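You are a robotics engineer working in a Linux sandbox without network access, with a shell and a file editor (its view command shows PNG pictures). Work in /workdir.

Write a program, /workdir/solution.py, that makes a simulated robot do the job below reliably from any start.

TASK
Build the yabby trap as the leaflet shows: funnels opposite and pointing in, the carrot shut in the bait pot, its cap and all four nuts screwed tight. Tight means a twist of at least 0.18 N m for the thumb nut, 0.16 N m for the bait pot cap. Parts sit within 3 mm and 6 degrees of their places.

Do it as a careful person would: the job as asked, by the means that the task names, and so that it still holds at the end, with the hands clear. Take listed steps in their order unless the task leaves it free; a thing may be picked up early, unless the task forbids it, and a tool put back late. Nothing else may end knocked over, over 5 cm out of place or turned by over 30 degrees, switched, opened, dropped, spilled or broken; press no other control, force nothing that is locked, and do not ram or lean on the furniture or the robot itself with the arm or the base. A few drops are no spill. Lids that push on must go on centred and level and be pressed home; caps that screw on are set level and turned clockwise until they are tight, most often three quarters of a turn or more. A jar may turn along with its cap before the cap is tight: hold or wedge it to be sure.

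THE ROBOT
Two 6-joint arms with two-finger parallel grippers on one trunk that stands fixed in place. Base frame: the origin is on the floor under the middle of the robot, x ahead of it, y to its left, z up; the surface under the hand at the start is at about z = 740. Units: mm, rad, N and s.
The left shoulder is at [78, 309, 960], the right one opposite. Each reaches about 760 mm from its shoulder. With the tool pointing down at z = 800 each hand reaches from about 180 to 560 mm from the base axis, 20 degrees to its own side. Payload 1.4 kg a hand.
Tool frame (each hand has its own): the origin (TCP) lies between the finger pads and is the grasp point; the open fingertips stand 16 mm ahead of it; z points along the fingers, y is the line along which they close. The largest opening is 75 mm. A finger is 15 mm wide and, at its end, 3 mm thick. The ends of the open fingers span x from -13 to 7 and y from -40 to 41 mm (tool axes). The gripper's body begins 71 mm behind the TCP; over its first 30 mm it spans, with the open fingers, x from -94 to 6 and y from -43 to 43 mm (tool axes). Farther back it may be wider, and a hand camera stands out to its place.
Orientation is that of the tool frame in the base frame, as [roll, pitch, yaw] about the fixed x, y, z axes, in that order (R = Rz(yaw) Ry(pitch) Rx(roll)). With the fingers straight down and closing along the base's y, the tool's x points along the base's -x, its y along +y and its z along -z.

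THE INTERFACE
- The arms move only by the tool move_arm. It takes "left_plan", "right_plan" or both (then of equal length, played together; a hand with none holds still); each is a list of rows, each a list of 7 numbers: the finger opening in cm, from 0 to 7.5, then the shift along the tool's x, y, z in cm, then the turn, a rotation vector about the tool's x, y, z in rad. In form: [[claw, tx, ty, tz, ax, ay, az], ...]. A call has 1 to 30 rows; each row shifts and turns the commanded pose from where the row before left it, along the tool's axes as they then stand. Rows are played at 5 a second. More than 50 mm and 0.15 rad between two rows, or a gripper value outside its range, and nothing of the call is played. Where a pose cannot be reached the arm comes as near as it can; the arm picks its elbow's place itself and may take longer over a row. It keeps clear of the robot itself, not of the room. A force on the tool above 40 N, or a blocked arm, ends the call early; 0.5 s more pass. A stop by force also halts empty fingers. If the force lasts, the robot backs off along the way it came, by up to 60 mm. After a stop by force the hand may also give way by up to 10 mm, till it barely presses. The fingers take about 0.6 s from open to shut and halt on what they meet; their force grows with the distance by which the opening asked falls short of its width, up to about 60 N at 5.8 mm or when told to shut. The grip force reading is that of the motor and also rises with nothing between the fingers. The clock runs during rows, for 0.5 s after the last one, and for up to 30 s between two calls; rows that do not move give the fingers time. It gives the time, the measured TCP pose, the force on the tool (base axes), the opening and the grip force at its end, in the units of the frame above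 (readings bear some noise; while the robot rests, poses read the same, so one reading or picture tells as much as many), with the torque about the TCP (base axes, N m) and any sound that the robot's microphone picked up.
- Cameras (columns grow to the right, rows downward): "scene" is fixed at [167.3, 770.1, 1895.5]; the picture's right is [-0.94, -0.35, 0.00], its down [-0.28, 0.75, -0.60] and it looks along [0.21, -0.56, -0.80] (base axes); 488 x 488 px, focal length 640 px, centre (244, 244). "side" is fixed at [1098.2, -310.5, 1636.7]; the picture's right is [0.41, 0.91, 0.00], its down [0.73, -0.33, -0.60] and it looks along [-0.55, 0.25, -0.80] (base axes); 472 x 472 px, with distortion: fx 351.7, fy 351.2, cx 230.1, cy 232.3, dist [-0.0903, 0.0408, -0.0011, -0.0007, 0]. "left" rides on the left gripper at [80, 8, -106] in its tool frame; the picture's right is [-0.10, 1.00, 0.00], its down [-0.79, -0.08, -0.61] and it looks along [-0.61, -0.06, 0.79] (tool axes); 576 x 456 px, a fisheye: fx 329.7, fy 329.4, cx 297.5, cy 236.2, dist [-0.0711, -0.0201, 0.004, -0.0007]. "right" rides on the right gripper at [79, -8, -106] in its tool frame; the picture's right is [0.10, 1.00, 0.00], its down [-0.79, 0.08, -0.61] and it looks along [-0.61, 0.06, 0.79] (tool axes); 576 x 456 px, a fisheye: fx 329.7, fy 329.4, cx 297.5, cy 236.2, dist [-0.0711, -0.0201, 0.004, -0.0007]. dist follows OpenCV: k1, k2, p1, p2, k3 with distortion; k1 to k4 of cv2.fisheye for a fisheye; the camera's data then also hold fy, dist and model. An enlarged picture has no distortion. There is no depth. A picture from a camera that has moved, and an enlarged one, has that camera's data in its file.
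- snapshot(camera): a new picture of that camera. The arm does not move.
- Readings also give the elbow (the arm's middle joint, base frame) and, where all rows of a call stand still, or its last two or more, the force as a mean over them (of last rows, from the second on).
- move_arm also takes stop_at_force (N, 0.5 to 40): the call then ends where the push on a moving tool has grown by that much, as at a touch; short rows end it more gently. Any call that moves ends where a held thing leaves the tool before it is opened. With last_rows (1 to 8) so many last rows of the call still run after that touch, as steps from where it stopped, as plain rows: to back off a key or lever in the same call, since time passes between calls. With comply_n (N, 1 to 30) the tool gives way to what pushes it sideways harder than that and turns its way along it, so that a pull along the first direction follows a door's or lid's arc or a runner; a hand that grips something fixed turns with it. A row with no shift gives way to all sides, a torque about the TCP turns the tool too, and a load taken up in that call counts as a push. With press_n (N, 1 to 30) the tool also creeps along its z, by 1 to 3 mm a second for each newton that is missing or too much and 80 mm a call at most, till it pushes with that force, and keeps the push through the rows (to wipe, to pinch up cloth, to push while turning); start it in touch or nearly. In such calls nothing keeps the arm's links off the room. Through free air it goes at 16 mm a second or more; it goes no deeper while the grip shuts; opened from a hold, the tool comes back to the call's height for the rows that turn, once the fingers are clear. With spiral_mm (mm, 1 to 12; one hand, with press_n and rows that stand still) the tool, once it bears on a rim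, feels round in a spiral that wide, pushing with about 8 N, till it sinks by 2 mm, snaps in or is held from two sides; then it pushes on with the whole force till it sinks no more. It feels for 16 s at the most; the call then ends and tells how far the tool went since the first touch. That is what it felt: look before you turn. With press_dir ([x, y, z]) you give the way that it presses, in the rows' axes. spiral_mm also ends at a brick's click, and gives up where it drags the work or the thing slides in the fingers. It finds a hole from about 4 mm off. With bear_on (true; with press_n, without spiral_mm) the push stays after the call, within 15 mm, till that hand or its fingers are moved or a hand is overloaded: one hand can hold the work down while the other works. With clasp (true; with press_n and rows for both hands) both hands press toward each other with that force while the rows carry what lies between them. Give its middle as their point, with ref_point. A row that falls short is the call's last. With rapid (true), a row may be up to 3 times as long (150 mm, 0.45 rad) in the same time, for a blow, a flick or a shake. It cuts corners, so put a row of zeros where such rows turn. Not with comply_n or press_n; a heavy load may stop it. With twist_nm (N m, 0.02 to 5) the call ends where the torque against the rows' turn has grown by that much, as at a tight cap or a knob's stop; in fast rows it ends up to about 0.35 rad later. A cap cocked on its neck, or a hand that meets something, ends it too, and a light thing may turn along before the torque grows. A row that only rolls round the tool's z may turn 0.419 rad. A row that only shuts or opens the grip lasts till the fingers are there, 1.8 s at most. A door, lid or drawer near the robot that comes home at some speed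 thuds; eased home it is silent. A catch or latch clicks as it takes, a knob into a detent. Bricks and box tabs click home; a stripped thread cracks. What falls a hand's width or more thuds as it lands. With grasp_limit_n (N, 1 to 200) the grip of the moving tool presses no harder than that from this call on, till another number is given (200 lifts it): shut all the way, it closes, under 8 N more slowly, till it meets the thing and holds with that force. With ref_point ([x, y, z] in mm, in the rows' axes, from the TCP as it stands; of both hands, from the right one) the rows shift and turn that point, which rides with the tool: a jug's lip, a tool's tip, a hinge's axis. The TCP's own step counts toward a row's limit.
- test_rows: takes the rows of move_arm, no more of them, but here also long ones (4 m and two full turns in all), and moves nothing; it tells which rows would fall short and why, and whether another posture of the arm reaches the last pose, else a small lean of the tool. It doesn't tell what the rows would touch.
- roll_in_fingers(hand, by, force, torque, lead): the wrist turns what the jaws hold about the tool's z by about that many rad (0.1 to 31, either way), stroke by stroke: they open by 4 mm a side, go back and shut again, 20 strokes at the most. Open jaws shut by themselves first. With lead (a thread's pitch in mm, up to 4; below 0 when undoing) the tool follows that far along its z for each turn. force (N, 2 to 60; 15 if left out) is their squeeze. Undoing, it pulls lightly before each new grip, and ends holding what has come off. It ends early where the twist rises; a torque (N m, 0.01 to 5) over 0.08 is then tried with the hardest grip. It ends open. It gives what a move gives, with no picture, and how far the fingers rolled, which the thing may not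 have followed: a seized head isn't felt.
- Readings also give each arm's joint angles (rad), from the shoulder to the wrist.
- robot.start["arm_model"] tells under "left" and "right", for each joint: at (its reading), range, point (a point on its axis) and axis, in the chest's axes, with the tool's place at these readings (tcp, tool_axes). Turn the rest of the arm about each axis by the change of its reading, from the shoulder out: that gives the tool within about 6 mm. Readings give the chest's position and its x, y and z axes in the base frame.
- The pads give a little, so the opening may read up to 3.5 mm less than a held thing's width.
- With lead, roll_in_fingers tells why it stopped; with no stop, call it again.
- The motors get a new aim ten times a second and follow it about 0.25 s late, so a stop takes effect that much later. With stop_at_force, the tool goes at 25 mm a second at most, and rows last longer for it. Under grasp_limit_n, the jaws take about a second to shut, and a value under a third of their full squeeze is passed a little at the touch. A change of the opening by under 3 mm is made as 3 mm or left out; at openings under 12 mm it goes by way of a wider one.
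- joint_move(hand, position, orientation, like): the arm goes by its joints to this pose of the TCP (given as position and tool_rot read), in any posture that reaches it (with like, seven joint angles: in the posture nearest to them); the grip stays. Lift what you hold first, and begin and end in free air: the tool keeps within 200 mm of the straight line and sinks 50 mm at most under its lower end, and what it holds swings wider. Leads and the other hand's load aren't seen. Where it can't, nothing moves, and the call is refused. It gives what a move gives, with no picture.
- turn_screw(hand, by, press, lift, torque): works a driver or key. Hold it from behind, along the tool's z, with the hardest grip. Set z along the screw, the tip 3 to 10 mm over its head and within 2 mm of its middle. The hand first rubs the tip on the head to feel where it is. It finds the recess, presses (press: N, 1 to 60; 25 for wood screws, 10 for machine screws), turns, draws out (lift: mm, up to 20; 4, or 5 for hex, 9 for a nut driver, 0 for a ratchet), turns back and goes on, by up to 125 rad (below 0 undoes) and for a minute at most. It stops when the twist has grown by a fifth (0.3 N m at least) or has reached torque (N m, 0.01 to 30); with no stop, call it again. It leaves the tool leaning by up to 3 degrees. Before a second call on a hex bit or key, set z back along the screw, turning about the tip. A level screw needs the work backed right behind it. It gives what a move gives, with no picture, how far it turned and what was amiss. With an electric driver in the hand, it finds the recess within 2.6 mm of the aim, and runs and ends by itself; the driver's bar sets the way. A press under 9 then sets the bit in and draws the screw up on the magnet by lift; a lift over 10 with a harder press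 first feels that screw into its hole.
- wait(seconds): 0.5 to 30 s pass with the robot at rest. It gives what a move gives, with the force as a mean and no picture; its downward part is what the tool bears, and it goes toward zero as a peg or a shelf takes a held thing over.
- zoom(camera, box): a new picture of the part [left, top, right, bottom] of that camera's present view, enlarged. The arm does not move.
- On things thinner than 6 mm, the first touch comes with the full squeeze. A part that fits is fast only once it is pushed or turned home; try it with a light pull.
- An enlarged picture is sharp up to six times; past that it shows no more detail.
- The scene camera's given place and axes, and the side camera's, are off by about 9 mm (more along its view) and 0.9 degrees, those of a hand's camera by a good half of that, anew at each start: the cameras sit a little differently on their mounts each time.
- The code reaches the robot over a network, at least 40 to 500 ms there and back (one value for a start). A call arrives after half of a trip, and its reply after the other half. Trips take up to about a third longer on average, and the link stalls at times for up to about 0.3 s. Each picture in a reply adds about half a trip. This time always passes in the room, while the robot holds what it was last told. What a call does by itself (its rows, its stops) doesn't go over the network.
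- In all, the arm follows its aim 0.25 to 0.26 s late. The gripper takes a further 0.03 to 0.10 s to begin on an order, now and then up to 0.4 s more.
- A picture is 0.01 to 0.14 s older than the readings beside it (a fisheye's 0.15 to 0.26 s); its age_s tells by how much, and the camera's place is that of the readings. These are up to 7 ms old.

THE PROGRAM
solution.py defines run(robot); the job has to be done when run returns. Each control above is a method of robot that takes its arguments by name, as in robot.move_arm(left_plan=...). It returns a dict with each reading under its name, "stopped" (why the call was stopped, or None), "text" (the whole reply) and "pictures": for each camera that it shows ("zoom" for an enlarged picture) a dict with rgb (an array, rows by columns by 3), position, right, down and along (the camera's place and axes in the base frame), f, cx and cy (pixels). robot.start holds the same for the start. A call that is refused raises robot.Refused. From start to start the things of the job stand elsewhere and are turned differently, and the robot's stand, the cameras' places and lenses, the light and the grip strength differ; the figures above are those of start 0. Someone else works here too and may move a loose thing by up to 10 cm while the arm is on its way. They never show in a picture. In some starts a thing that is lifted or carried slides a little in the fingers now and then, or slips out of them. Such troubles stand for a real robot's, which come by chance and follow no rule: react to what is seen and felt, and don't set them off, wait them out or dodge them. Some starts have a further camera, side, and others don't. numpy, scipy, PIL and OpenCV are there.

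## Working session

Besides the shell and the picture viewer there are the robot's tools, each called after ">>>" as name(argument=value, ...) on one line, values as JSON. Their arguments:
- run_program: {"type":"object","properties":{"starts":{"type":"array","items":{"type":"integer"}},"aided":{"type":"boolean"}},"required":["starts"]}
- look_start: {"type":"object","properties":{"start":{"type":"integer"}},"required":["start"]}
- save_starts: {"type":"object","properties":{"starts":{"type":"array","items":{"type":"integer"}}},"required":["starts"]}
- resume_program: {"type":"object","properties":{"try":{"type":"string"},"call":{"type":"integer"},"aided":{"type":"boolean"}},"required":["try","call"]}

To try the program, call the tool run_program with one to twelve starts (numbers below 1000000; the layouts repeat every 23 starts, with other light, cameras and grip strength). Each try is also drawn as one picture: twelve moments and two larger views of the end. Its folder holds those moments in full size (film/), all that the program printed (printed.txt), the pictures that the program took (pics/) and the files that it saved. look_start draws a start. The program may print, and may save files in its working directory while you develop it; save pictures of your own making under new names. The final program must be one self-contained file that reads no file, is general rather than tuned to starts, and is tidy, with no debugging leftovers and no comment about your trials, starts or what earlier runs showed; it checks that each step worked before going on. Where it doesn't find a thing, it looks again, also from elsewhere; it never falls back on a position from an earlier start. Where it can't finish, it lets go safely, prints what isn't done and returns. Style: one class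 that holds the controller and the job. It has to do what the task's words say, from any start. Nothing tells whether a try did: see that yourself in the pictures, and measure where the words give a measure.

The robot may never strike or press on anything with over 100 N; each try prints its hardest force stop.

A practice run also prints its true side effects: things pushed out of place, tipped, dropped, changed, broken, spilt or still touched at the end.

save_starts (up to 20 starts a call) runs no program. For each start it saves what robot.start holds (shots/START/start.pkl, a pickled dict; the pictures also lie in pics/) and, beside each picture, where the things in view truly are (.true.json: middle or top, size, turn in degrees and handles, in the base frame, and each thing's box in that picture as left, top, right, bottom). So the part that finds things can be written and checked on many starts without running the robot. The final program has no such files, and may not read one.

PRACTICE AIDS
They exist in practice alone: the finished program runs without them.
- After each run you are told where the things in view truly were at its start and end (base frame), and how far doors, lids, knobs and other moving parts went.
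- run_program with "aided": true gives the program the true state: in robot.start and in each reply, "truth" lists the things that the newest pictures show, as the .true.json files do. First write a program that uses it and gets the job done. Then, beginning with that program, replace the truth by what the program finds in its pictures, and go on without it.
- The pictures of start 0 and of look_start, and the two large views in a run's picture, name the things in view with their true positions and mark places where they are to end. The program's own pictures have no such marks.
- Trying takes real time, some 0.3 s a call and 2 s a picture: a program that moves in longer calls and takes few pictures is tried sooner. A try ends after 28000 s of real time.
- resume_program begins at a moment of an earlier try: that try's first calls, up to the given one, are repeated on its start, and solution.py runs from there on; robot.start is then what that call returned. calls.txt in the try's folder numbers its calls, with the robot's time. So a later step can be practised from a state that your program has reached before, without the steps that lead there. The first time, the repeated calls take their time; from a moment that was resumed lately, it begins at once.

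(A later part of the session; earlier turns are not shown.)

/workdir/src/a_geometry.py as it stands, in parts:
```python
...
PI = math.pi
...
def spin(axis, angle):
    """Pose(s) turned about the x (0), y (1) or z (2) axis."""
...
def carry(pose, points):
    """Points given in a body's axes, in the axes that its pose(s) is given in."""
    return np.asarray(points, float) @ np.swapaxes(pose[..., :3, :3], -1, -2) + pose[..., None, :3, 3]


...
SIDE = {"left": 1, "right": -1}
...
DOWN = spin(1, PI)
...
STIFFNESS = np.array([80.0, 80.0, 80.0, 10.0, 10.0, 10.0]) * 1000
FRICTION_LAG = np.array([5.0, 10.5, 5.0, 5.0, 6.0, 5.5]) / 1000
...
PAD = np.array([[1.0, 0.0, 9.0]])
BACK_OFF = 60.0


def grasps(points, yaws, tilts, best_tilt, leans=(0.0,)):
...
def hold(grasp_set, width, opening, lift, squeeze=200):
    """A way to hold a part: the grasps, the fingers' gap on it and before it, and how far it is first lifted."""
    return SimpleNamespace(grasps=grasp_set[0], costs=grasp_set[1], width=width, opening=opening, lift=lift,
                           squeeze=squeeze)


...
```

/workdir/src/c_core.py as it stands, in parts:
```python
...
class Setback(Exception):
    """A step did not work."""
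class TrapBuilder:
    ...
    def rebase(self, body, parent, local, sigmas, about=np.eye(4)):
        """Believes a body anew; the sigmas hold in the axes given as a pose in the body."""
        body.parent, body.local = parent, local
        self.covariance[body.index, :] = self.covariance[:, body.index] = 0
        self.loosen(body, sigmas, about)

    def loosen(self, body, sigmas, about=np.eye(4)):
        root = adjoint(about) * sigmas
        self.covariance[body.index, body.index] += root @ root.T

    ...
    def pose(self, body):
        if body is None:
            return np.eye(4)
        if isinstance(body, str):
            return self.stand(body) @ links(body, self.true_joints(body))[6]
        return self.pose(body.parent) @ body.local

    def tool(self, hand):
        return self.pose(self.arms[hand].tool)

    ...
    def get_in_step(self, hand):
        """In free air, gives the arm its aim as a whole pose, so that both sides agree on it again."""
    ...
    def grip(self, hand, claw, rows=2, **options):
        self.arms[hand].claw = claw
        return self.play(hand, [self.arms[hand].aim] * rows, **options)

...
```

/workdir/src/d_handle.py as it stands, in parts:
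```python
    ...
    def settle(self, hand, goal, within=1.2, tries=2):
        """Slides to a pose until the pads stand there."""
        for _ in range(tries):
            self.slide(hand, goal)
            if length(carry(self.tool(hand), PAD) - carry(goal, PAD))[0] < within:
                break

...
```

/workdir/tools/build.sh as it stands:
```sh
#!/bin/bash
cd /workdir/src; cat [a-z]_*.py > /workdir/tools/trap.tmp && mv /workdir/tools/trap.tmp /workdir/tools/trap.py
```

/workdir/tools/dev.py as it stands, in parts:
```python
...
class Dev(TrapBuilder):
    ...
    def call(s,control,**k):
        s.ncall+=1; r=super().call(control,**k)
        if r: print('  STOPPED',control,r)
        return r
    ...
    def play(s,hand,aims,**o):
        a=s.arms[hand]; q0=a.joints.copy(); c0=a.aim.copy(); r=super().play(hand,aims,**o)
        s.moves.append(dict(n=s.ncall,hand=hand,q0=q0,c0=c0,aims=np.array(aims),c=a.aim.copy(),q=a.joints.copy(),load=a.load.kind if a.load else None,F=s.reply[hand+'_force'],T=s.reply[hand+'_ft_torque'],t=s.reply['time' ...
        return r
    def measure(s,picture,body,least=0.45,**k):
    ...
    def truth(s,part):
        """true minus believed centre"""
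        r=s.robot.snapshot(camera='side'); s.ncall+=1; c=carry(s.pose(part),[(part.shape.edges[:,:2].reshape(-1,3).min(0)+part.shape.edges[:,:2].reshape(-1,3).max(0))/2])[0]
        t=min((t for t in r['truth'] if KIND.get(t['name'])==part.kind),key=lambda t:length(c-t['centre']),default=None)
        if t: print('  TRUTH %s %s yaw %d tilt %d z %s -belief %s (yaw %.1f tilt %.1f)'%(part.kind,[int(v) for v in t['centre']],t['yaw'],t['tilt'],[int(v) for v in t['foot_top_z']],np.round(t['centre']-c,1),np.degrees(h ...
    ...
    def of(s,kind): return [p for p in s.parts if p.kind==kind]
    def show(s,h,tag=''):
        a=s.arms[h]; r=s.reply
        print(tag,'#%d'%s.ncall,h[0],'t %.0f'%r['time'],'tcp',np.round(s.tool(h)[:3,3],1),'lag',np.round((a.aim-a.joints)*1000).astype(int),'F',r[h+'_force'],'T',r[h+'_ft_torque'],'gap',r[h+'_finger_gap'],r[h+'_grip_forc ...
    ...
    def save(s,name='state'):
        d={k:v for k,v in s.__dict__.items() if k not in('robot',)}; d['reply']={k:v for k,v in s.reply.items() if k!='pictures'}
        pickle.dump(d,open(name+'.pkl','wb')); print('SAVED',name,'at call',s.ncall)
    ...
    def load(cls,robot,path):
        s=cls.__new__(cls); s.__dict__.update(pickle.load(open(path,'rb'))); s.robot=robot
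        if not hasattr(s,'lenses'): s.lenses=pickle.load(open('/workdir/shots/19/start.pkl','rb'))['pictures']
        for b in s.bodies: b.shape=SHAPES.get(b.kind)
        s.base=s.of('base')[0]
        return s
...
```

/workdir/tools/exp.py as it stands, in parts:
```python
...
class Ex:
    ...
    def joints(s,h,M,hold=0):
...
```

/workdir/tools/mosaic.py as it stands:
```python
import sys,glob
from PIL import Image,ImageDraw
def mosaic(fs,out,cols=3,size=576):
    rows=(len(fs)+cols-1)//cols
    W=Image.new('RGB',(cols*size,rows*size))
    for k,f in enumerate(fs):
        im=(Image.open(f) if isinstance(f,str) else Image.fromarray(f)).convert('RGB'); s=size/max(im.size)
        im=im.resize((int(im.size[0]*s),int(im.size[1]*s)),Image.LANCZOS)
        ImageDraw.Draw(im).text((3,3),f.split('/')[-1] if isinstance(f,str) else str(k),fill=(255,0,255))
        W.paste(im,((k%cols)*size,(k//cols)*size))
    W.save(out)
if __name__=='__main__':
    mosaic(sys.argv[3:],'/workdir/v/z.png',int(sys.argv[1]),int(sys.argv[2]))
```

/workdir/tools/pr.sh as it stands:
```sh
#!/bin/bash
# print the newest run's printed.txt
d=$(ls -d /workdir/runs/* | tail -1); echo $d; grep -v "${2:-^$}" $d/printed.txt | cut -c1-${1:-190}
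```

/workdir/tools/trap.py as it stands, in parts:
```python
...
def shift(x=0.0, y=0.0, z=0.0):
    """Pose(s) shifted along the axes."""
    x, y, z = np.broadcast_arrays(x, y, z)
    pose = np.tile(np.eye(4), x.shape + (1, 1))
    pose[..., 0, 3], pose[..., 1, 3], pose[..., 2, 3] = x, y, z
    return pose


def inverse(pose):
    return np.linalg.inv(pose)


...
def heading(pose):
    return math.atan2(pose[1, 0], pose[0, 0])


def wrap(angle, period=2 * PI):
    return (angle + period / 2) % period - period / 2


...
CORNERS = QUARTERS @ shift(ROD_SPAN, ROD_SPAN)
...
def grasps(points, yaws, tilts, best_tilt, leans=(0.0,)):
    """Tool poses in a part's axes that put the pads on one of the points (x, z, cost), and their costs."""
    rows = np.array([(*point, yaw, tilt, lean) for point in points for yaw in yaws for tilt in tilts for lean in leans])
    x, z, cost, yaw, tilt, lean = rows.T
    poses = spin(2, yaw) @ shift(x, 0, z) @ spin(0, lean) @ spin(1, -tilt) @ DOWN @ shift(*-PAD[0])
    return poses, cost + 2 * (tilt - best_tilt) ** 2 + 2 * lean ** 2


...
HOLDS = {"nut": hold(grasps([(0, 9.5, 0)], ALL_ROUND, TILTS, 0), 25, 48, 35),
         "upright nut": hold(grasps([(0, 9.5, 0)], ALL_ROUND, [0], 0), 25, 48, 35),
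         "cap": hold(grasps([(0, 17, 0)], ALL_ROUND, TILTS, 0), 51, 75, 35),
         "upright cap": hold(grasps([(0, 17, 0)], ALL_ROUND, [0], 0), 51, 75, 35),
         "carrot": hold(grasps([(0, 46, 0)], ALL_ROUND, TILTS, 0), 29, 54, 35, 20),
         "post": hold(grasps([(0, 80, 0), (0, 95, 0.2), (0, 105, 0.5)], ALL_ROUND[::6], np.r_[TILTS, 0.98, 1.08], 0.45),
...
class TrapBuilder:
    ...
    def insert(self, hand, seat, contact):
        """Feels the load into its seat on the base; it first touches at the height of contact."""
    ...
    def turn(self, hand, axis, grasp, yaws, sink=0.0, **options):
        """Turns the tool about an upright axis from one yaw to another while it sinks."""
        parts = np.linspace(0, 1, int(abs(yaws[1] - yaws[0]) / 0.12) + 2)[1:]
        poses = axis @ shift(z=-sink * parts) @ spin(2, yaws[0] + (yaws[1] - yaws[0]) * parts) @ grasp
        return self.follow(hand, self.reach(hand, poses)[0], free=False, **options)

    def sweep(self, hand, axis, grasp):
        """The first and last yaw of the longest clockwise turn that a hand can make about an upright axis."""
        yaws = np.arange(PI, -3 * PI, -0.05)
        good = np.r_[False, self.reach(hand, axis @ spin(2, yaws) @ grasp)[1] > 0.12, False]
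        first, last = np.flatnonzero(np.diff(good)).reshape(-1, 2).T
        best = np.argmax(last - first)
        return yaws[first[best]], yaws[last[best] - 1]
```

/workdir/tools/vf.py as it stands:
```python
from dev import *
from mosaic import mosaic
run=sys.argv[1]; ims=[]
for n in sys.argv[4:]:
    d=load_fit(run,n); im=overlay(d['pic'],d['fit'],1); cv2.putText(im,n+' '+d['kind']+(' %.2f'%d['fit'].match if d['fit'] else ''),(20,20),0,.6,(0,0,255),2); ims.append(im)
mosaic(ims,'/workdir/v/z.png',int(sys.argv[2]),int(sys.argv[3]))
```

View /workdir/v/z.png

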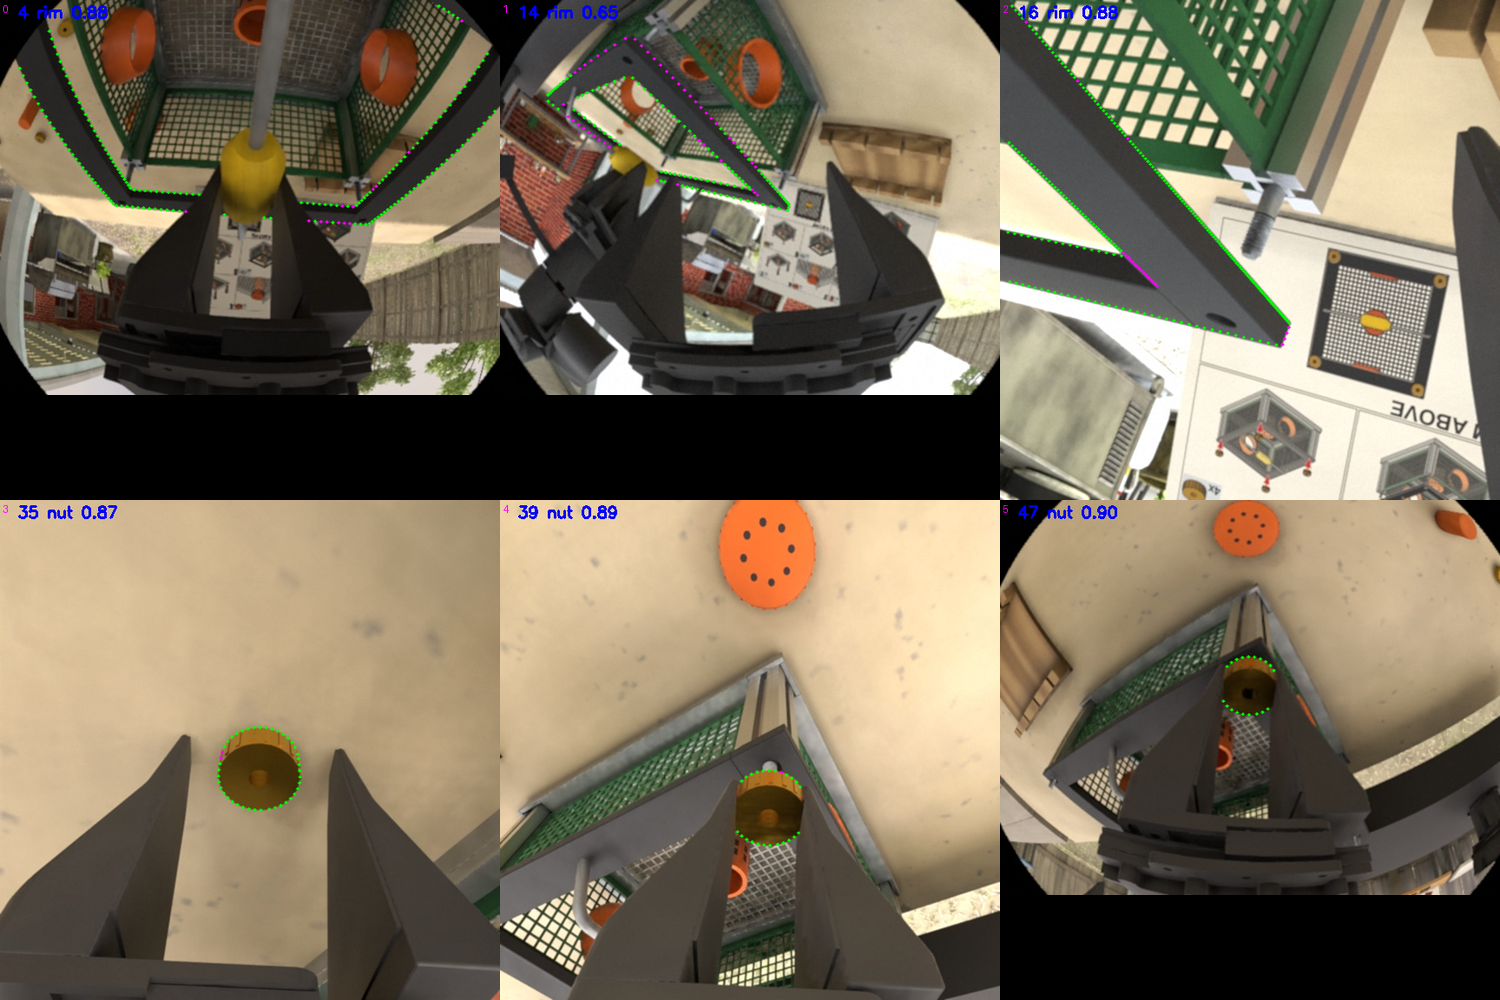

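```bash
cd /workdir; cat > solution.py <<'E'
import sys; sys.path.insert(0,'/workdir/tools')
from dev import *
def run(robot):
    np.set_printoptions(precision=1)
    s=Dev.load(robot,'/workdir/runs/025_start19/nuton.pkl'); base=s.base; s.nfit=0; h='right'; a=s.arms[h]; nut=a.load
    corner=max(CORNERS,key=lambda c:(s.pose(base)@c)[0,3]-(s.pose(base)@c)[1,3])
    axis=lambda z: s.pose(base)@corner@shift(z=z)
    G=HOLDS['upright nut'].grasps[0]
    hi,lo=s.sweep(h,axis(135),G); print(hi,lo)
    height=lambda:(inverse(axis(0))@s.tool(h)@inverse(G))[2,3]
    yaw=heading(inverse(axis(0))@s.tool(h)@inverse(G)); yaw=hi+wrap(yaw-hi); print(yaw,height())
    s.grip(h,0,grasp_limit_n=15); s.show(h)
    for k in range(8):
        z=height()
        r=s.turn(h,axis(z-2),G,(yaw,lo),1.5,twist_nm=.2); s.show(h,'turn q6 %.2f z %.1f'%(a.joints[5],height())); s.truth(nut)
        if r: break
        z=height(); s.grip(h,48); s.turn(h,axis(z),G,(lo,hi)); yaw=hi; s.grip(h,0); s.show(h,'grip z %.1f'%height())
    s.save('stopped')
    s.call('wait',seconds=1); s.show(h,'wait')
    for i in range(4):
        s.call('move_arm',right_plan=[[0,0,0,0,0,0,.015]]*2); s.show(h,'more q6 %.3f'%a.joints[5]); s.truth(nut)
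    s.call('move_arm',right_plan=[[0,0,0,0,0,0,0]]*2,grasp_limit_n=200); s.show(h,'hard q6 %.3f'%a.joints[5])
    for i in range(8):
        s.call('move_arm',right_plan=[[0,0,0,0,0,0,.015]]*2); s.show(h,'more q6 %.3f'%a.joints[5]); s.truth(nut)
    s.truth(base)
E
```

```text
(no output)
```

>>> resume_program(try="025_start19", call=345, aided=true)

```text
start 19: the program ran to its end; ended at 795 s after 84 calls; force stops 0; side effects: yt nut1 is still touched; picture: runs/026_start19/film.png
truly, at the start (base frame, mm): yabby trap base middle [301.0, 7.0, 811.0], turned -177.0 degrees; corner post middle [362.0, 451.0, 796.0], turned -102.0 degrees; mesh wall middle [556.0, 143.0, 800.0], turned 2.0 degrees; corner post middle [420.0, 386.0, 796.0], turned -99.0 degrees; mesh wall middle [554.0, 197.0, 800.0], turned 2.0 degrees; corner post middle [465.0, 511.0, 796.0], turned -89.0 degrees; funnel wall middle [551.0, 260.0, 800.0], turned 2.0 degrees; corner post middle [354.0, 334.0, 796.0], turned -70.0 degrees; funnel wall middle [550.0, 314.0, 800.0], turned 2.0 degrees; carrot chunk middle [428.0, -336.0, 764.0], turned -105.0 degrees; top rim middle [767.0, -253.0, 764.0], turned -5.0 degrees; thumb nut middle [344.0, -422.0, 746.0], turned 110.0 degrees; thumb nut middle [302.0, -204.0, 746.0], turned 41.0 degrees; thumb nut middle [543.0, -369.0, 746.0], turned -108.0 degrees; thumb nut middle [521.0, -574.0, 746.0], turned -37.0 degrees; bait pot cap middle [497.0, -134.0, 752.0], turned -16.0 degrees
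truly, at the end (base frame, mm): yabby trap base middle [308.0, 10.0, 811.0], turned 180.0 degrees; corner post middle [420.0, -102.0, 806.0], turned 179.0 degrees; mesh wall middle [419.0, 9.0, 808.0], turned -90.0 degrees; corner post middle [196.0, 122.0, 806.0], turned -91.0 degrees; mesh wall middle [196.0, 11.0, 808.0], turned -90.0 degrees; corner post middle [420.0, 121.0, 806.0], turned -91.0 degrees; funnel wall middle [307.0, -92.0, 808.0], turned 0.0 degrees; corner post middle [196.0, -101.0, 806.0], turned -89.0 degrees; funnel wall middle [307.0, 112.0, 808.0], turned 180.0 degrees; carrot chunk middle [428.0, -336.0, 764.0], turned -105.0 degrees; top rim middle [309.0, 9.0, 886.0], turned 0.0 degrees; thumb nut middle [344.0, -422.0, 746.0], turned 110.0 degrees; thumb nut middle [419.0, -103.0, 878.0], turned -96.0 degrees; thumb nut middle [525.0, -384.0, 746.0], turned -69.0 degrees; thumb nut middle [521.0, -574.0, 746.0], turned -37.0 degrees; bait pot cap middle [484.0, -133.0, 752.0], turned -20.0 degrees
-8.9  1.5] (yaw 155.9 tilt 4.5)
  STOPPED move_arm stopped in row 2 (right hand): the held thing left the tool; the commanded pose is now the measured one
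hard q6 -1.826 #412 r t 784 tcp [407.3 -87.9 890. ] lag [ -29    0   -7    8   62 -115] F [1.0, 0.2, -0.7] T [0.01, 0.06, 0.02] gap 0.0 39.7 stopped in row 2 (right hand): the held thing left the tool; the commanded pose is now the measured one
more q6 -1.801 #413 r t 785 tcp [406.7 -89.3 890.9] lag [ -31    1   -5    4   52 -140] F [-0.6, -0.2, -0.4] T [0.02, 0.05, 0.08] gap 0.0 38.9
  TRUTH nut [419, -103, 878] yaw -96 tilt 0 z [871, 884] -belief [ 13.8 -15.4  -0.1] (yaw 154.8 tilt 5.6)
more q6 -1.768 #415 r t 786 tcp [406.3 -89.2 891.3] lag [ -33   -1   -2    5   51 -173] F [-3.0, -2.7, -0.3] T [0.0, -0.04, 0.05] gap 0.0 39.5
  TRUTH nut [419, -103, 878] yaw -96 tilt 0 z [871, 884] -belief [ 14.2 -15.5  -0.5] (yaw 153.0 tilt 5.6)
more q6 -1.734 #417 r t 788 tcp [406.2 -89.7 891.6] lag [ -33   -4    5    2   54 -208] F [-0.6, 0.2, 2.1] T [-0.11, 0.05, 0.05] gap 0.0 39.7
  TRUTH nut [419, -103, 878] yaw -96 tilt 0 z [871, 884] -belief [ 14.2 -15.1  -0.9] (yaw 151.0 tilt 5.7)
more q6 -1.708 #419 r t 789 tcp [406.  -90.3 891.5] lag [ -30   -7    9    0   53 -233] F [-4.0, -2.2, -0.9] T [0.0, -0.03, -0.03] gap 0.0 39.5
  TRUTH nut [419, -103, 878] yaw -96 tilt 0 z [871, 884] -belief [ 14.4 -14.5  -0.8] (yaw 149.5 tilt 5.7)
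more q6 -1.676 #421 r t 790 tcp [405.9 -89.9 891.5] lag [ -31  -15   22   -7   55 -266] F [-4.4, -2.5, -0.4] T [-0.03, -0.08, 0.02] gap 0.0 39.2
  TRUTH nut [419, -103, 878] yaw -96 tilt 0 z [871, 884] -belief [ 14.5 -15.   -0.7] (yaw 147.7 tilt 5.7)
more q6 -1.650 #423 r t 792 tcp [406.1 -89.8 892. ] lag [ -31  -17   27   -7   56 -292] F [-4.9, -3.8, -1.8] T [-0.02, -0.05, -0.01] gap 0.0 39.5
  TRUTH nut [419, -103, 878] yaw -96 tilt 0 z [871, 884] -belief [ 14.3 -15.1  -1.2] (yaw 146.2 tilt 5.8)
more q6 -1.618 #425 r t 793 tcp [406.  -89.9 892. ] lag [ -32  -22   34  -10   55 -323] F [-1.6, -1.7, 0.3] T [0.05, 0.06, 0.02] gap 0.0 39.4
  TRUTH nut [419, -103, 878] yaw -96 tilt 0 z [871, 884] -belief [ 14.3 -15.1  -1.3] (yaw 144.4 tilt 5.8)
more q6 -1.584 #427 r t 795 tcp [406.5 -89.9 892. ] lag [ -30  -30   46  -15   54 -357] F [-5.0, -3.1, -0.3] T [0.01, -0.04, -0.01] gap 0.0 39.6
  TRUTH nut [419, -103, 878] yaw -96 tilt 0 z [871, 884] -belief [ 13.8 -15.   -1.3] (yaw 142.5 tilt 5.7)
  TRUTH base [308, 10, 811] yaw 180 tilt 0 z [740, 882] -belief [ 1.3 -3.4  0. ] (yaw 179.9 tilt 0.0)
```

```bash
cd /workdir; tools/pr.sh 185 | head -40 | sed 's/; the commanded pose is now the measured one//'
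```

```text
/workdir/runs/026_start19
-2.158407346410188 -6.208407346410173
-2.1815447672805144 135.43341944330103
 #346 r t 575 tcp [419.9 -98.5 894.4] lag [-4 21  1  7 -7 -8] F [-0.7, -1.7, 2.4] T [0.14, 0.0, 0.0] gap 23.7 18.6
turn q6 1.91 z 134.8 #348 r t 588 tcp [418.4 -98.2 893.3] lag [ -2 -10   4  -6  11   2] F [4.5, 0.0, 1.0] T [0.03, -0.05, 0.01] gap 23.7 19.0
  TRUTH nut [419, -100, 882] yaw -63 tilt 0 z [875, 888] -belief [ 0.4 -0.4  1.5] (yaw -70.8 tilt 1.8)
grip z 134.8 #353 r t 601 tcp [417.5 -97.6 893.3] lag [-11 -13  -2   1  -1 -16] F [-1.0, 0.5, 0.0] T [-0.02, -0.08, -0.04] gap 24.0 13.9
turn q6 1.91 z 133.7 #355 r t 613 tcp [ 418.5 -100.3  892.2] lag [-1 -7  0 -6  1  2] F [3.7, -1.2, 0.1] T [0.04, -0.11, 0.07] gap 23.4 10.6
  TRUTH nut [419, -100, 881] yaw 72 tilt 0 z [875, 888] -belief [0.3 1.9 1.6] (yaw -70.8 tilt 2.3)
grip z 134.3 #360 r t 626 tcp [416.4 -97.  892.8] lag [-11  -6  -9   4   4  -8] F [2.9, 1.6, -1.0] T [-0.07, -0.04, 0.0] gap 23.7 11.3
turn q6 1.91 z 132.9 #362 r t 638 tcp [ 418.6 -102.1  891.4] lag [ 2 -4 -6 -2 -1  5] F [4.3, -0.1, 0.6] T [0.04, -0.03, 0.02] gap 23.4 10.0
  TRUTH nut [419, -100, 881] yaw -153 tilt 0 z [874, 887] -belief [0.2 3.7 2.4] (yaw -70.8 tilt 2.4)
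grip z 132.9 #367 r t 652 tcp [417.2 -97.2 891.4] lag [-11 -10  -6   4   0 -10] F [1.9, 2.0, 0.3] T [-0.07, 0.02, -0.07] gap 24.3 11.9
turn q6 1.91 z 132.0 #369 r t 663 tcp [ 418.5 -101.5  890.5] lag [ 0 -5 -2 -6 -4  3] F [4.9, 0.0, 0.9] T [0.14, -0.13, 0.06] gap 23.4 15.2
  TRUTH nut [419, -100, 880] yaw -18 tilt 0 z [873, 886] -belief [0.2 3.1 2.4] (yaw -70.8 tilt 2.5)
grip z 131.9 #374 r t 676 tcp [416.3 -96.7 890.4] lag [-13  -6 -11   7   2  -8] F [0.8, 1.3, 1.0] T [-0.06, 0.0, -0.03] gap 24.0 11.1
turn q6 1.91 z 130.6 #376 r t 687 tcp [ 418.2 -102.2  889.1] lag [  0   1 -12   3  -7   0] F [4.3, 0.0, 0.8] T [0.07, 0.09, 0.02] gap 23.4 15.1
  TRUTH nut [419, -100, 879] yaw 117 tilt 0 z [873, 886] -belief [0.5 3.9 2.7] (yaw -71.0 tilt 2.6)
grip z 130.4 #381 r t 700 tcp [415.8 -96.  888.9] lag [-14  -6 -11   7   3  -6] F [3.7, 2.0, -0.4] T [-0.12, 0.02, -0.04] gap 24.0 12.3
turn q6 1.90 z 129.9 #383 r t 710 tcp [ 417.2 -100.6  888.4] lag [  2   5 -16   7  -1   8] F [4.4, 0.7, 1.5] T [0.05, -0.03, 0.05] gap 23.7 9.5
  TRUTH nut [418, -100, 879] yaw -108 tilt 0 z [872, 885] -belief [0.5 2.1 3.5] (yaw -70.4 tilt 2.2)
grip z 129.8 #388 r t 723 tcp [414.1 -95.4 888.3] lag [-16   4 -26  18   7  -6] F [-1.1, -0.4, -0.4] T [0.04, -0.06, -0.03] gap 23.7 13.1
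turn q6 1.91 z 129.7 #390 r t 736 tcp [ 418.  -103.1  888.2] lag [  4   4 -11  -1  -8   6] F [1.7, -1.2, 0.8] T [0.06, -0.07, 0.06] gap 23.4 11.5
  TRUTH nut [418, -101, 878] yaw 28 tilt 0 z [872, 885] -belief [-0.3  3.8  2.6] (yaw -70.7 tilt 2.7)
grip z 130.1 #395 r t 749 tcp [415.6 -97.5 888.6] lag [-10   5 -26  17   6   3] F [-1.0, -0.2, 0.0] T [-0.05, -0.07, -0.01] gap 25.2 13.8
turn q6 1.91 z 129.8 #397 r t 762 tcp [ 417.6 -100.9  888.3] lag [  1   4 -14   6  -2   7] F [3.5, -0.7, 2.5] T [0.1, -0.04, 0.06] gap 23.4 12.9
  TRUTH nut [418, -101, 878] yaw -153 tilt 0 z [871, 884] -belief [0.  1.5 2.6] (yaw -70.5 tilt 2.3)
grip z 130.1 #402 r t 775 tcp [412.5 -96.2 888.6] lag [-14   8 -29  13  12  -1] F [3.4, 3.7, 1.3] T [-0.03, -0.06, -0.05] gap 23.1 11.6
SAVED stopped at call 402
wait #403 r t 777 tcp [412.2 -96.  888.6] lag [-14   8 -29  12  14   0] F [2.0, 2.9, -0.7] T [-0.03, -0.05, -0.01] gap 22.8 10.9
more q6 -1.922 #404 r t 778 tcp [411.9 -96.  888.5] lag [-16   8 -29  13  16 -19] F [-0.7, 1.5, -0.2] T [-0.07, 0.02, 0.06] gap 22.5 10.2
  TRUTH nut [419, -102, 878] yaw -126 tilt 0 z [871, 884] -belief [ 8.5 -7.1  2.3] (yaw 161.0 tilt 3.4)
more q6 -1.885 #406 r t 780 tcp [410.3 -95.1 888.6] lag [-19   6 -24  11  30 -56] F [-2.2, 0.7, 0.7] T [-0.03, -0.04, 0.06] gap 19.8 8.9
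  TRUTH nut [419, -102, 878] yaw -126 tilt 0 z [871, 884] -belief [10.2 -8.2  2.2] (yaw 158.9 tilt 4.2)
more q6 -1.861 #408 r t 781 tcp [409.3 -95.  888.4] lag [-22   7 -26  15  35 -81] F [-4.5, -1.4, -0.1] T [-0.08, 0.07, 0.1] gap 18.6 9.1
  TRUTH nut [419, -102, 878] yaw -126 tilt 0 z [871, 884] -belief [11.2 -8.4  2.4] (yaw 157.6 tilt 4.5)
more q6 -1.829 #410 r t 782 tcp [409.4 -94.5 889.3] lag [ -24    0  -13    7   35 -113] F [-4.0, -0.9, -0.2] T [-0.11, 0.03, 0.1] gap 18.0 13.5
  TRUTH nut [419, -102, 878] yaw -126 tilt 0 z [871, 884] -belief [11.  -8.9  1.5] (yaw 155.9 tilt 4.5)
  STOPPED move_arm stopped in row 2 (right hand): the held thing left the tool
hard q6 -1.826 #412 r t 784 tcp [407.3 -87.9 890. ] lag [ -29    0   -7    8   62 -115] F [1.0, 0.2, -0.7] T [0.01, 0.06, 0.02] gap 0.0 39.7 stopped in row 2 (right hand): the held thin
```

```bash
cd /workdir; python3 - <<'E'
p='src/d_handle.py'; s=open(p).read()
s+='''
    def stands_twist(self, hand):
        """Twists the gripped part clockwise by the wrist's spring; tells whether it stays put under that."""
        arm = self.arms[hand]
        self.grip(hand, 0.0, grasp_limit_n=200)
        for _ in range(5):
            aim, before = arm.aim.copy(), arm.joints[5]
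            aim[5] = before - SIDE[hand] * (TIGHT / STIFFNESS[5] + FRICTION_LAG[5])
            self.play(hand, [aim] * 2)
            self.show(hand, 'twist %.3f' % (arm.joints[5] - before))
            if abs(arm.joints[5] - before) < 0.008:
                return True
        return False

    def screw(self, hand, part, pitch, grip_height):
        """Turns a part that sits on its thread, stroke by stroke, until it is tight."""
        arm, grasp = self.arms[hand], grasps([(0, grip_height, 0)], [0], [0], 0)[0][0]
        first, last = self.sweep(hand, self.pose(part), grasp)
        for _ in range(20):
            self.grip(hand, 0.0, grasp_limit_n=25)
            if abs(arm.gap - arm.hold.width) > 4:
                raise Setback(f"the fingers missed the {part.kind}")
            held = inverse(self.pose(part)) @ self.tool(hand)
            yaw = first + wrap(heading(held @ DOWN) - first)
            off = carry(inverse(grasp) @ spin(2, -yaw) @ held, PAD)[0] - PAD[0]
            wrist = arm.joints[5]
            stopped = self.turn(hand, self.pose(part), grasp @ shift(off[0], 0, off[2]), (yaw, last),
                                pitch * (yaw - last) / 2 / PI + 1.5, twist_nm=0.2)
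            self.show(hand, 'stroke %s z %.1f' % (off, part.local[2, 3])); self.truth(part)
            if stopped and self.stands_twist(hand):
                return
            part.local = part.local @ shift(z=-pitch * abs(arm.joints[5] - wrist) / 2 / PI)
            self.loosen(part, [0, 0, 0, 0, 0, 0.3 * pitch])
            yaw = last + wrap(heading(inverse(self.pose(part)) @ self.tool(hand) @ DOWN) - last - 2) + 2
            self.grip(hand, arm.hold.opening)
            self.turn(hand, self.pose(part) @ shift(z=3), grasp, (yaw, first))
            self.get_in_step(hand)
            picture = self.picture(hand)
            for body in (self.base, *[other for other in self.parts if other.kind == "rim" and other.done]):
                self.measure(picture, body)
            if not self.measure(picture, part):
                raise Setback(f"the {part.kind} is not on its thread")
            self.settle(hand, self.pose(part) @ spin(2, first) @ grasp, 2.5)
        raise Setback(f"the {part.kind} does not get tight")
'''
open(p,'w').write(s)
p='src/a_geometry.py'; s=open(p).read()
s=s.replace("BACK_OFF = 60.0\n","BACK_OFF = 60.0\nTIGHT = 380.0\n")
open(p,'w').write(s)
E
tools/build.sh; cat > solution.py <<'E'
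import sys; sys.path.insert(0,'/workdir/tools')
from dev import *
def run(robot):
    np.set_printoptions(precision=1)
    s=Dev.load(robot,'/workdir/runs/025_start19/nuton.pkl'); base=s.base; s.nfit=0; h='right'; a=s.arms[h]; nut=a.load
    s.of('rim')[0].done=True
    corner=max(CORNERS,key=lambda c:(s.pose(base)@c)[0,3]-(s.pose(base)@c)[1,3])
    s.rebase(nut,base,corner@shift(z=(inverse(s.pose(base))@s.pose(nut))[2,3]),[1e-4]*3+[.3,.3,2]); a.load=None
    s.screw(h,nut,1.0,11.5)
    s.save('tight'); s.truth(nut)
    for i in range(8):
        s.call('move_arm',right_plan=[[0,0,0,0,0,0,.015]]*2); s.show(h,'more q6 %.3f'%a.joints[5]); s.truth(nut)
    s.truth(base)
E
```

```text
(no output)
```

>>> resume_program(try="025_start19", call=345, aided=true)

```text
start 19: the program ran to its end; ended at 829 s after 110 calls; force stops 0; side effects: yt nut1 is still touched; picture: runs/027_start19/film.png
truly, at the start (base frame, mm): yabby trap base middle [301.0, 7.0, 811.0], turned -177.0 degrees; corner post middle [362.0, 451.0, 796.0], turned -102.0 degrees; mesh wall middle [556.0, 143.0, 800.0], turned 2.0 degrees; corner post middle [420.0, 386.0, 796.0], turned -99.0 degrees; mesh wall middle [554.0, 197.0, 800.0], turned 2.0 degrees; corner post middle [465.0, 511.0, 796.0], turned -89.0 degrees; funnel wall middle [551.0, 260.0, 800.0], turned 2.0 degrees; corner post middle [354.0, 334.0, 796.0], turned -70.0 degrees; funnel wall middle [550.0, 314.0, 800.0], turned 2.0 degrees; carrot chunk middle [428.0, -336.0, 764.0], turned -105.0 degrees; top rim middle [767.0, -253.0, 764.0], turned -5.0 degrees; thumb nut middle [344.0, -422.0, 746.0], turned 110.0 degrees; thumb nut middle [302.0, -204.0, 746.0], turned 41.0 degrees; thumb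 nut middle [543.0, -369.0, 746.0], turned -108.0 degrees; thumb nut middle [521.0, -574.0, 746.0], turned -37.0 degrees; bait pot cap middle [497.0, -134.0, 752.0], turned -16.0 degrees
truly, at the end (base frame, mm): yabby trap base middle [306.0, 11.0, 811.0], turned 180.0 degrees; corner post middle [418.0, -101.0, 806.0], turned 178.0 degrees; mesh wall middle [418.0, 10.0, 808.0], turned -90.0 degrees; corner post middle [195.0, 124.0, 806.0], turned -91.0 degrees; mesh wall middle [195.0, 12.0, 808.0], turned -90.0 degrees; corner post middle [419.0, 122.0, 806.0], turned -91.0 degrees; funnel wall middle [307.0, -90.0, 808.0], turned 0.0 degrees; corner post middle [194.0, -99.0, 806.0], turned -89.0 degrees; funnel wall middle [306.0, 113.0, 808.0], turned 180.0 degrees; carrot chunk middle [428.0, -336.0, 764.0], turned -105.0 degrees; top rim middle [305.0, 11.0, 886.0], turned 0.0 degrees; thumb nut middle [344.0, -422.0, 746.0], turned 110.0 degrees; thumb nut middle [418.0, -102.0, 876.0], turned 136.0 degrees; thumb nut middle [525.0, -384.0, 746.0], turned -69.0 degrees; thumb nut middle [521.0, -574.0, 746.0], turned -37.0 degrees; bait pot cap middle [484.0, -133.0, 752.0], turned -20.0 degrees
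 in row 25 (right hand): the torque grew by the amount asked; the commanded pose is now the measured one
  TRUTH nut [418, -102, 876] yaw 147 tilt 0 z [870, 883] -belief [-0.1 -2.6 -1.9] (yaw -90.1 tilt 0.0)
twist 0.008 #437 r t 818 tcp [418.8 -99.8 891.4] lag [ 1 -1  2 -3  1 36] F [-2.4, -2.4, -1.2] T [0.28, -0.1, 0.19] gap 22.8 52.3
SAVED tight at call 437
  TRUTH nut [418, -102, 876] yaw 147 tilt 0 z [870, 883] -belief [-0.1 -2.6 -1.9] (yaw -90.1 tilt 0.0)
more q6 0.661 #439 r t 819 tcp [ 419.1 -100.1  891.3] lag [ 2 -1  1 -3 -2 21] F [-3.3, -0.8, -0.7] T [0.35, -0.24, 0.26] gap 22.8 52.3
  TRUTH nut [418, -102, 876] yaw 146 tilt 0 z [870, 883] -belief [-0.1 -2.6 -1.9] (yaw -90.1 tilt 0.0)
more q6 0.686 #441 r t 820 tcp [419.  -99.7 891.4] lag [ 3  0  1 -5 -3 -4] F [-0.8, -2.5, -0.9] T [0.47, -0.23, 0.26] gap 23.1 53.0
  TRUTH nut [418, -102, 876] yaw 144 tilt 0 z [870, 883] -belief [-0.1 -2.6 -1.9] (yaw -90.1 tilt 0.0)
more q6 0.716 #443 r t 822 tcp [ 419.2 -100.   891.2] lag [  6   5  -8   0  -3 -34] F [4.6, 0.4, 2.5] T [0.22, 0.02, 0.33] gap 23.1 52.8
  TRUTH nut [418, -102, 876] yaw 143 tilt 0 z [870, 883] -belief [-0.1 -2.6 -1.9] (yaw -90.1 tilt 0.0)
more q6 0.738 #445 r t 823 tcp [419.  -99.9 891.1] lag [  7  10 -16   5  -5 -56] F [2.7, -0.6, -0.2] T [0.38, -0.15, 0.31] gap 23.1 52.9
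  TRUTH nut [418, -102, 876] yaw 141 tilt 0 z [870, 883] -belief [-0.1 -2.6 -1.9] (yaw -90.1 tilt 0.0)
more q6 0.762 #447 r t 824 tcp [ 419.2 -100.   891.2] lag [  9  12 -20   5  -5 -80] F [4.5, 0.4, 1.2] T [0.37, -0.15, 0.34] gap 23.1 52.8
  TRUTH nut [418, -102, 876] yaw 140 tilt 0 z [870, 883] -belief [-0.1 -2.6 -1.9] (yaw -90.1 tilt 0.0)
more q6 0.789 #449 r t 826 tcp [ 418.9 -100.1  891. ] lag [  10   15  -26    6   -7 -107] F [-0.1, -1.3, -0.7] T [0.3, -0.1, 0.38] gap 23.1 52.7
  TRUTH nut [418, -102, 876] yaw 139 tilt 0 z [870, 883] -belief [-0.1 -2.6 -1.9] (yaw -90.1 tilt 0.0)
more q6 0.817 #451 r t 827 tcp [ 419.1 -100.3  891.2] lag [  12   25  -41   17   -9 -135] F [6.2, 2.5, 1.2] T [0.19, 0.0, 0.42] gap 23.1 53.2
  TRUTH nut [418, -102, 876] yaw 137 tilt 0 z [870, 883] -belief [-0.1 -2.6 -1.9] (yaw -90.1 tilt 0.0)
more q6 0.842 #453 r t 828 tcp [ 419.  -100.4  891. ] lag [  14   26  -42   14   -8 -160] F [2.0, 0.3, 1.2] T [0.34, -0.24, 0.43] gap 23.1 53.0
  TRUTH nut [418, -102, 876] yaw 136 tilt 0 z [870, 883] -belief [-0.1 -2.6 -1.9] (yaw -90.1 tilt 0.0)
  TRUTH base [306, 11, 811] yaw 180 tilt 0 z [740, 882] -belief [-0.6 -2.3  0. ] (yaw 179.9 tilt 0.0)
```

```bash
cd /workdir; tools/pr.sh 165 "base OK\|rim OK" | head -42 | sed 's/; the commanded pose is now the measured one//'; grep "base \|rim " runs/027_start19/printed.txt | head -8 | cut -c1-120
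```

```text
/workdir/runs/027_start19
stroke [ 2.3 -1.1 -0.3] z 133.6 #348 r t 587 tcp [418.1 -97.8 893.4] lag [-2 -7  1 -4  1 -2] F [4.9, 1.2, 1.0] T [-0.04, 0.22, 0.03] gap 23.4 28.8
  TRUTH nut [419, -100, 882] yaw -63 tilt 0 z [875, 888] -belief [ 0.5 -1.2  1. ] (yaw -90.1 tilt 0.0)
  fit 2 pic 353 right rim REJECTED match 0.42 n 108 surprise 2.1 stout -0.8 move [-0.  -0.   0.1 -0.8 -0.1 -0.3] (0.02s)
  fit 3 pic 353 right nut OK match 0.88 n 31 surprise 1.0 stout 0.4 move [ 0.   0.  -0.   0.2 -0.1  1.6] (0.05s)
stroke [-0.9 -0.6  0.1] z 134.5 #358 r t 614 tcp [ 418.3 -101.2  893.7] lag [-2 -7 -2 -1  4  2] F [4.5, 0.4, 1.2] T [0.05, 0.05, 0.06] gap 23.1 22.7
  TRUTH nut [418, -101, 881] yaw 71 tilt 0 z [875, 888] -belief [-0.4 -2.1 -0.9] (yaw -90.1 tilt 0.0)
  fit 5 pic 363 right rim REJECTED match 0.41 n 112 surprise 2.1 stout -0.8 move [-0.  -0.1  0.  -0.8 -0.2 -0.1] (0.01s)
  fit 6 pic 363 right nut OK match 0.86 n 30 surprise 1.1 stout 0.2 move [-0.   0.  -0.   0.2 -0.1  0.3] (0.01s)
stroke [-1.3 -0.6  1.6] z 134.2 #368 r t 638 tcp [ 417.8 -101.8  891.7] lag [-2 -7 -3 -2  4 -2] F [4.0, 0.4, 0.6] T [0.12, 0.02, 0.06] gap 23.1 22.9
  TRUTH nut [418, -101, 881] yaw -153 tilt 0 z [874, 887] -belief [-0.3 -2.  -0.6] (yaw -90.1 tilt 0.0)
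  fit 8 pic 373 right rim REJECTED match 0.42 n 109 surprise 2.2 stout -0.6 move [-0.1 -0.1  0.  -0.8 -0.1 -0. ] (0.01s)
  fit 9 pic 373 right nut OK match 0.85 n 30 surprise 1.1 stout 0.2 move [-0.   0.  -0.   0.2 -0.1  0.3] (0.01s)
stroke [ 0.7 -0.5  0.5] z 133.7 #377 r t 661 tcp [417.7 -99.5 892.9] lag [-3 -7  1 -5  2 -3] F [4.5, 0.4, -0.6] T [0.16, 0.03, 0.05] gap 23.4 25.2
  TRUTH nut [418, -101, 880] yaw -19 tilt 0 z [873, 886] -belief [-0.3 -1.9 -1.1] (yaw -90.1 tilt 0.0)
  fit 11 pic 382 right rim REJECTED match 0.40 n 115 surprise 2.3 stout -0.9 move [-0.1 -0.1  0.  -0.9 -0.1 -0.1] (0.01s)
  fit 12 pic 382 right nut OK match 0.92 n 30 surprise 2.1 stout 0.2 move [-0.   0.  -0.1  0.5 -0.2  0.2] (0.01s)
stroke [ 0.5 -1.2 -2.3] z 133.2 #386 r t 688 tcp [ 418.1 -101.2  895.1] lag [ 0 -8  3 -6 -4  1] F [4.2, -0.5, 0.7] T [0.07, -0.06, 0.07] gap 23.1 21.7
  TRUTH nut [418, -101, 879] yaw 116 tilt 0 z [873, 886] -belief [-0.2 -1.8 -1.6] (yaw -90.1 tilt 0.0)
  fit 14 pic 391 right rim REJECTED match 0.43 n 114 surprise 2.6 stout -0.8 move [-0.  -0.1 -0.  -0.9 -0.4  0. ] (0.01s)
  fit 15 pic 391 right nut OK match 0.83 n 30 surprise 1.2 stout 0.1 move [-0.   0.  -0.   0.2 -0.1  0.3] (0.01s)
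stroke [-0.4 -0.7 -1.4] z 132.8 #395 r t 712 tcp [ 417.7 -101.6  893.9] lag [-3 -6 -1 -5 -1 -3] F [5.4, 0.4, 0.6] T [0.18, 0.01, 0.06] gap 23.1 22.3
  TRUTH nut [418, -101, 879] yaw -109 tilt 0 z [872, 885] -belief [-0.2 -1.7 -1.2] (yaw -90.1 tilt 0.0)
  fit 17 pic 400 right rim REJECTED match 0.39 n 116 surprise 2.1 stout -0.7 move [-0.1 -0.   0.  -0.8 -0.1 -0.2] (0.01s)
  fit 18 pic 400 right nut OK match 0.84 n 30 surprise 0.7 stout 0.1 move [-0.   0.  -0.   0.2 -0.  -0. ] (0.01s)
stroke [-0.2  0.4 -0.7] z 132.2 #405 r t 737 tcp [ 417.5 -101.5  892.9] lag [-4 -2 -5 -2 -4 -3] F [5.0, 0.6, 0.2] T [0.07, 0.04, 0.05] gap 23.1 21.9
  TRUTH nut [418, -101, 878] yaw 27 tilt 0 z [872, 885] -belief [-0.2 -1.7 -1.5] (yaw -90.1 tilt 0.0)
  fit 20 pic 410 right rim REJECTED match 0.37 n 113 surprise 2.3 stout -0.6 move [-0.  -0.1 -0.  -0.9 -0.2  0. ] (0.01s)
  fit 21 pic 410 right nut OK match 0.85 n 30 surprise 1.0 stout 0.2 move [-0.   0.  -0.   0.2 -0.1  0.1] (0.01s)
stroke [-0.8 -0.1 -2.3] z 131.6 #415 r t 763 tcp [ 417.9 -102.   894. ] lag [-3 -8  5 -9 -3  7] F [4.4, 0.6, 1.2] T [0.03, -0.02, 0.03] gap 23.1 22.4
  TRUTH nut [418, -101, 877] yaw 162 tilt 0 z [871, 884] -belief [-0.1 -1.7 -2. ] (yaw -90.1 tilt 0.0)
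  fit 23 pic 420 right rim REJECTED match 0.42 n 116 surprise 2.6 stout -0.5 move [-0.1 -0.1 -0.  -1.  -0.4 -0.2] (0.01s)
  fit 24 pic 420 right nut OK match 0.82 n 30 surprise 1.1 stout -0.3 move [ 0.  -0.  -0.   0.1 -0.1  0.4] (0.01s)
stroke [-0.3 -0.8 -2.8] z 131.2 #425 r t 791 tcp [ 417.2 -101.4  894.1] lag [-3  0 -8  1 -5 -2] F [7.0, 1.2, 0.0] T [0.03, 0.08, 0.02] gap 23.1 22.4
  TRUTH nut [418, -101, 877] yaw -63 tilt 0 z [870, 883] -belief [-0.1 -1.7 -1.5] (yaw -90.1 tilt 0.0)
  fit 26 pic 430 right rim REJECTED match 0.39 n 116 surprise 2.5 stout -0.7 move [-0.  -0.1 -0.  -0.9 -0.2  0.1] (0.01s)
  fit 27 pic 430 right nut OK match 0.84 n 30 surprise 1.3 stout 0.1 move [-0.   0.  -0.1  0.3 -0.1  0. ] (0.01s)
  STOPPED move_arm stopped in row 25 (right hand): the torque grew by the amount asked
stroke [-1.8 -0.5 -1. ] z 130.5 #434 r t 815 tcp [ 418.8 -100.   891.3] lag [0 0 0 0 0 0] F [-4.8, -2.4, -1.7] T [-0.05, 0.03, -0.09] gap 23.1 22.4 stopped in row 25
  TRUTH nut [418, -102, 876] yaw 147 tilt 0 z [870, 883] -belief [-0.1 -2.6 -1.9] (yaw -90.1 tilt 0.0)
twist 0.008 #437 r t 818 tcp [418.8 -99.8 891.4] lag [ 1 -1  2 -3  1 36] F [-2.4, -2.4, -1.2] T [0.28, -0.1, 0.19] gap 22.8 52.3
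SAVED tight at call 437
  fit 1 pic 353 right base OK match 0.66 n 164 surprise 2.0 stout -0.2 move [ 0.1  0.  -0.1 -1.   0.6 -0.4] (0.02s)
  fit 2 pic 353 right rim REJECTED match 0.42 n 108 surprise 2.1 stout -0.8 move [-0.  -0.   0.1 -0.8 -0.1 -0.3] (0.02s)
  fit 4 pic 363 right base OK match 0.59 n 165 surprise 1.0 stout 0.2 move [ 0.  -0.1 -0.1 -0.   0.2 -0.3] (0.02s)
  fit 5 pic 363 right rim REJECTED match 0.41 n 112 surprise 2.1 stout -0.8 move [-0.  -0.1  0.  -0.8 -0.2 -0.1] (0.01s)
  fit 7 pic 373 right base OK match 0.63 n 158 surprise 1.2 stout 0.2 move [ 0.1 -0.  -0.1 -0.2  0.4 -0.4] (0.02s)
  fit 8 pic 373 right rim REJECTED match 0.42 n 109 surprise 2.2 stout -0.6 move [-0.1 -0.1  0.  -0.8 -0.1 -0. ] (0.01s)
  fit 10 pic 382 right base OK match 0.61 n 157 surprise 1.9 stout 0.1 move [ 0.1 -0.1 -0.1  0.6  0.8 -0.7] (0.02s)
  fit 11 pic 382 right rim REJECTED match 0.40 n 115 surprise 2.3 stout -0.9 move [-0.1 -0.1  0.  -0.9 -0.1 -0.1] (0.01s
```

```bash
cd /workdir; sed -n '368,388p' runs/027_start19/calls.txt | cut -c1-100; python3 tools/vf.py runs/027_start19 3 560 1 2 3
```

```text
368 638.2 s move_arm
369 638.3 s snapshot
370 640.1 s move_arm
371 646.8 s move_arm
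372 648.7 s move_arm
373 648.9 s snapshot
374 650.1 s move_arm
375 652.6 s move_arm
376 659.3 s move_arm
377 661.2 s move_arm
378 661.3 s snapshot
379 663.1 s move_arm
380 669.8 s move_arm
381 671.7 s move_arm
382 671.9 s snapshot
383 673.1 s move_arm
384 675.4 s move_arm
385 686.1 s move_arm
386 688.0 s move_arm
387 688.1 s snapshot
388 689.9 s move_arm
```

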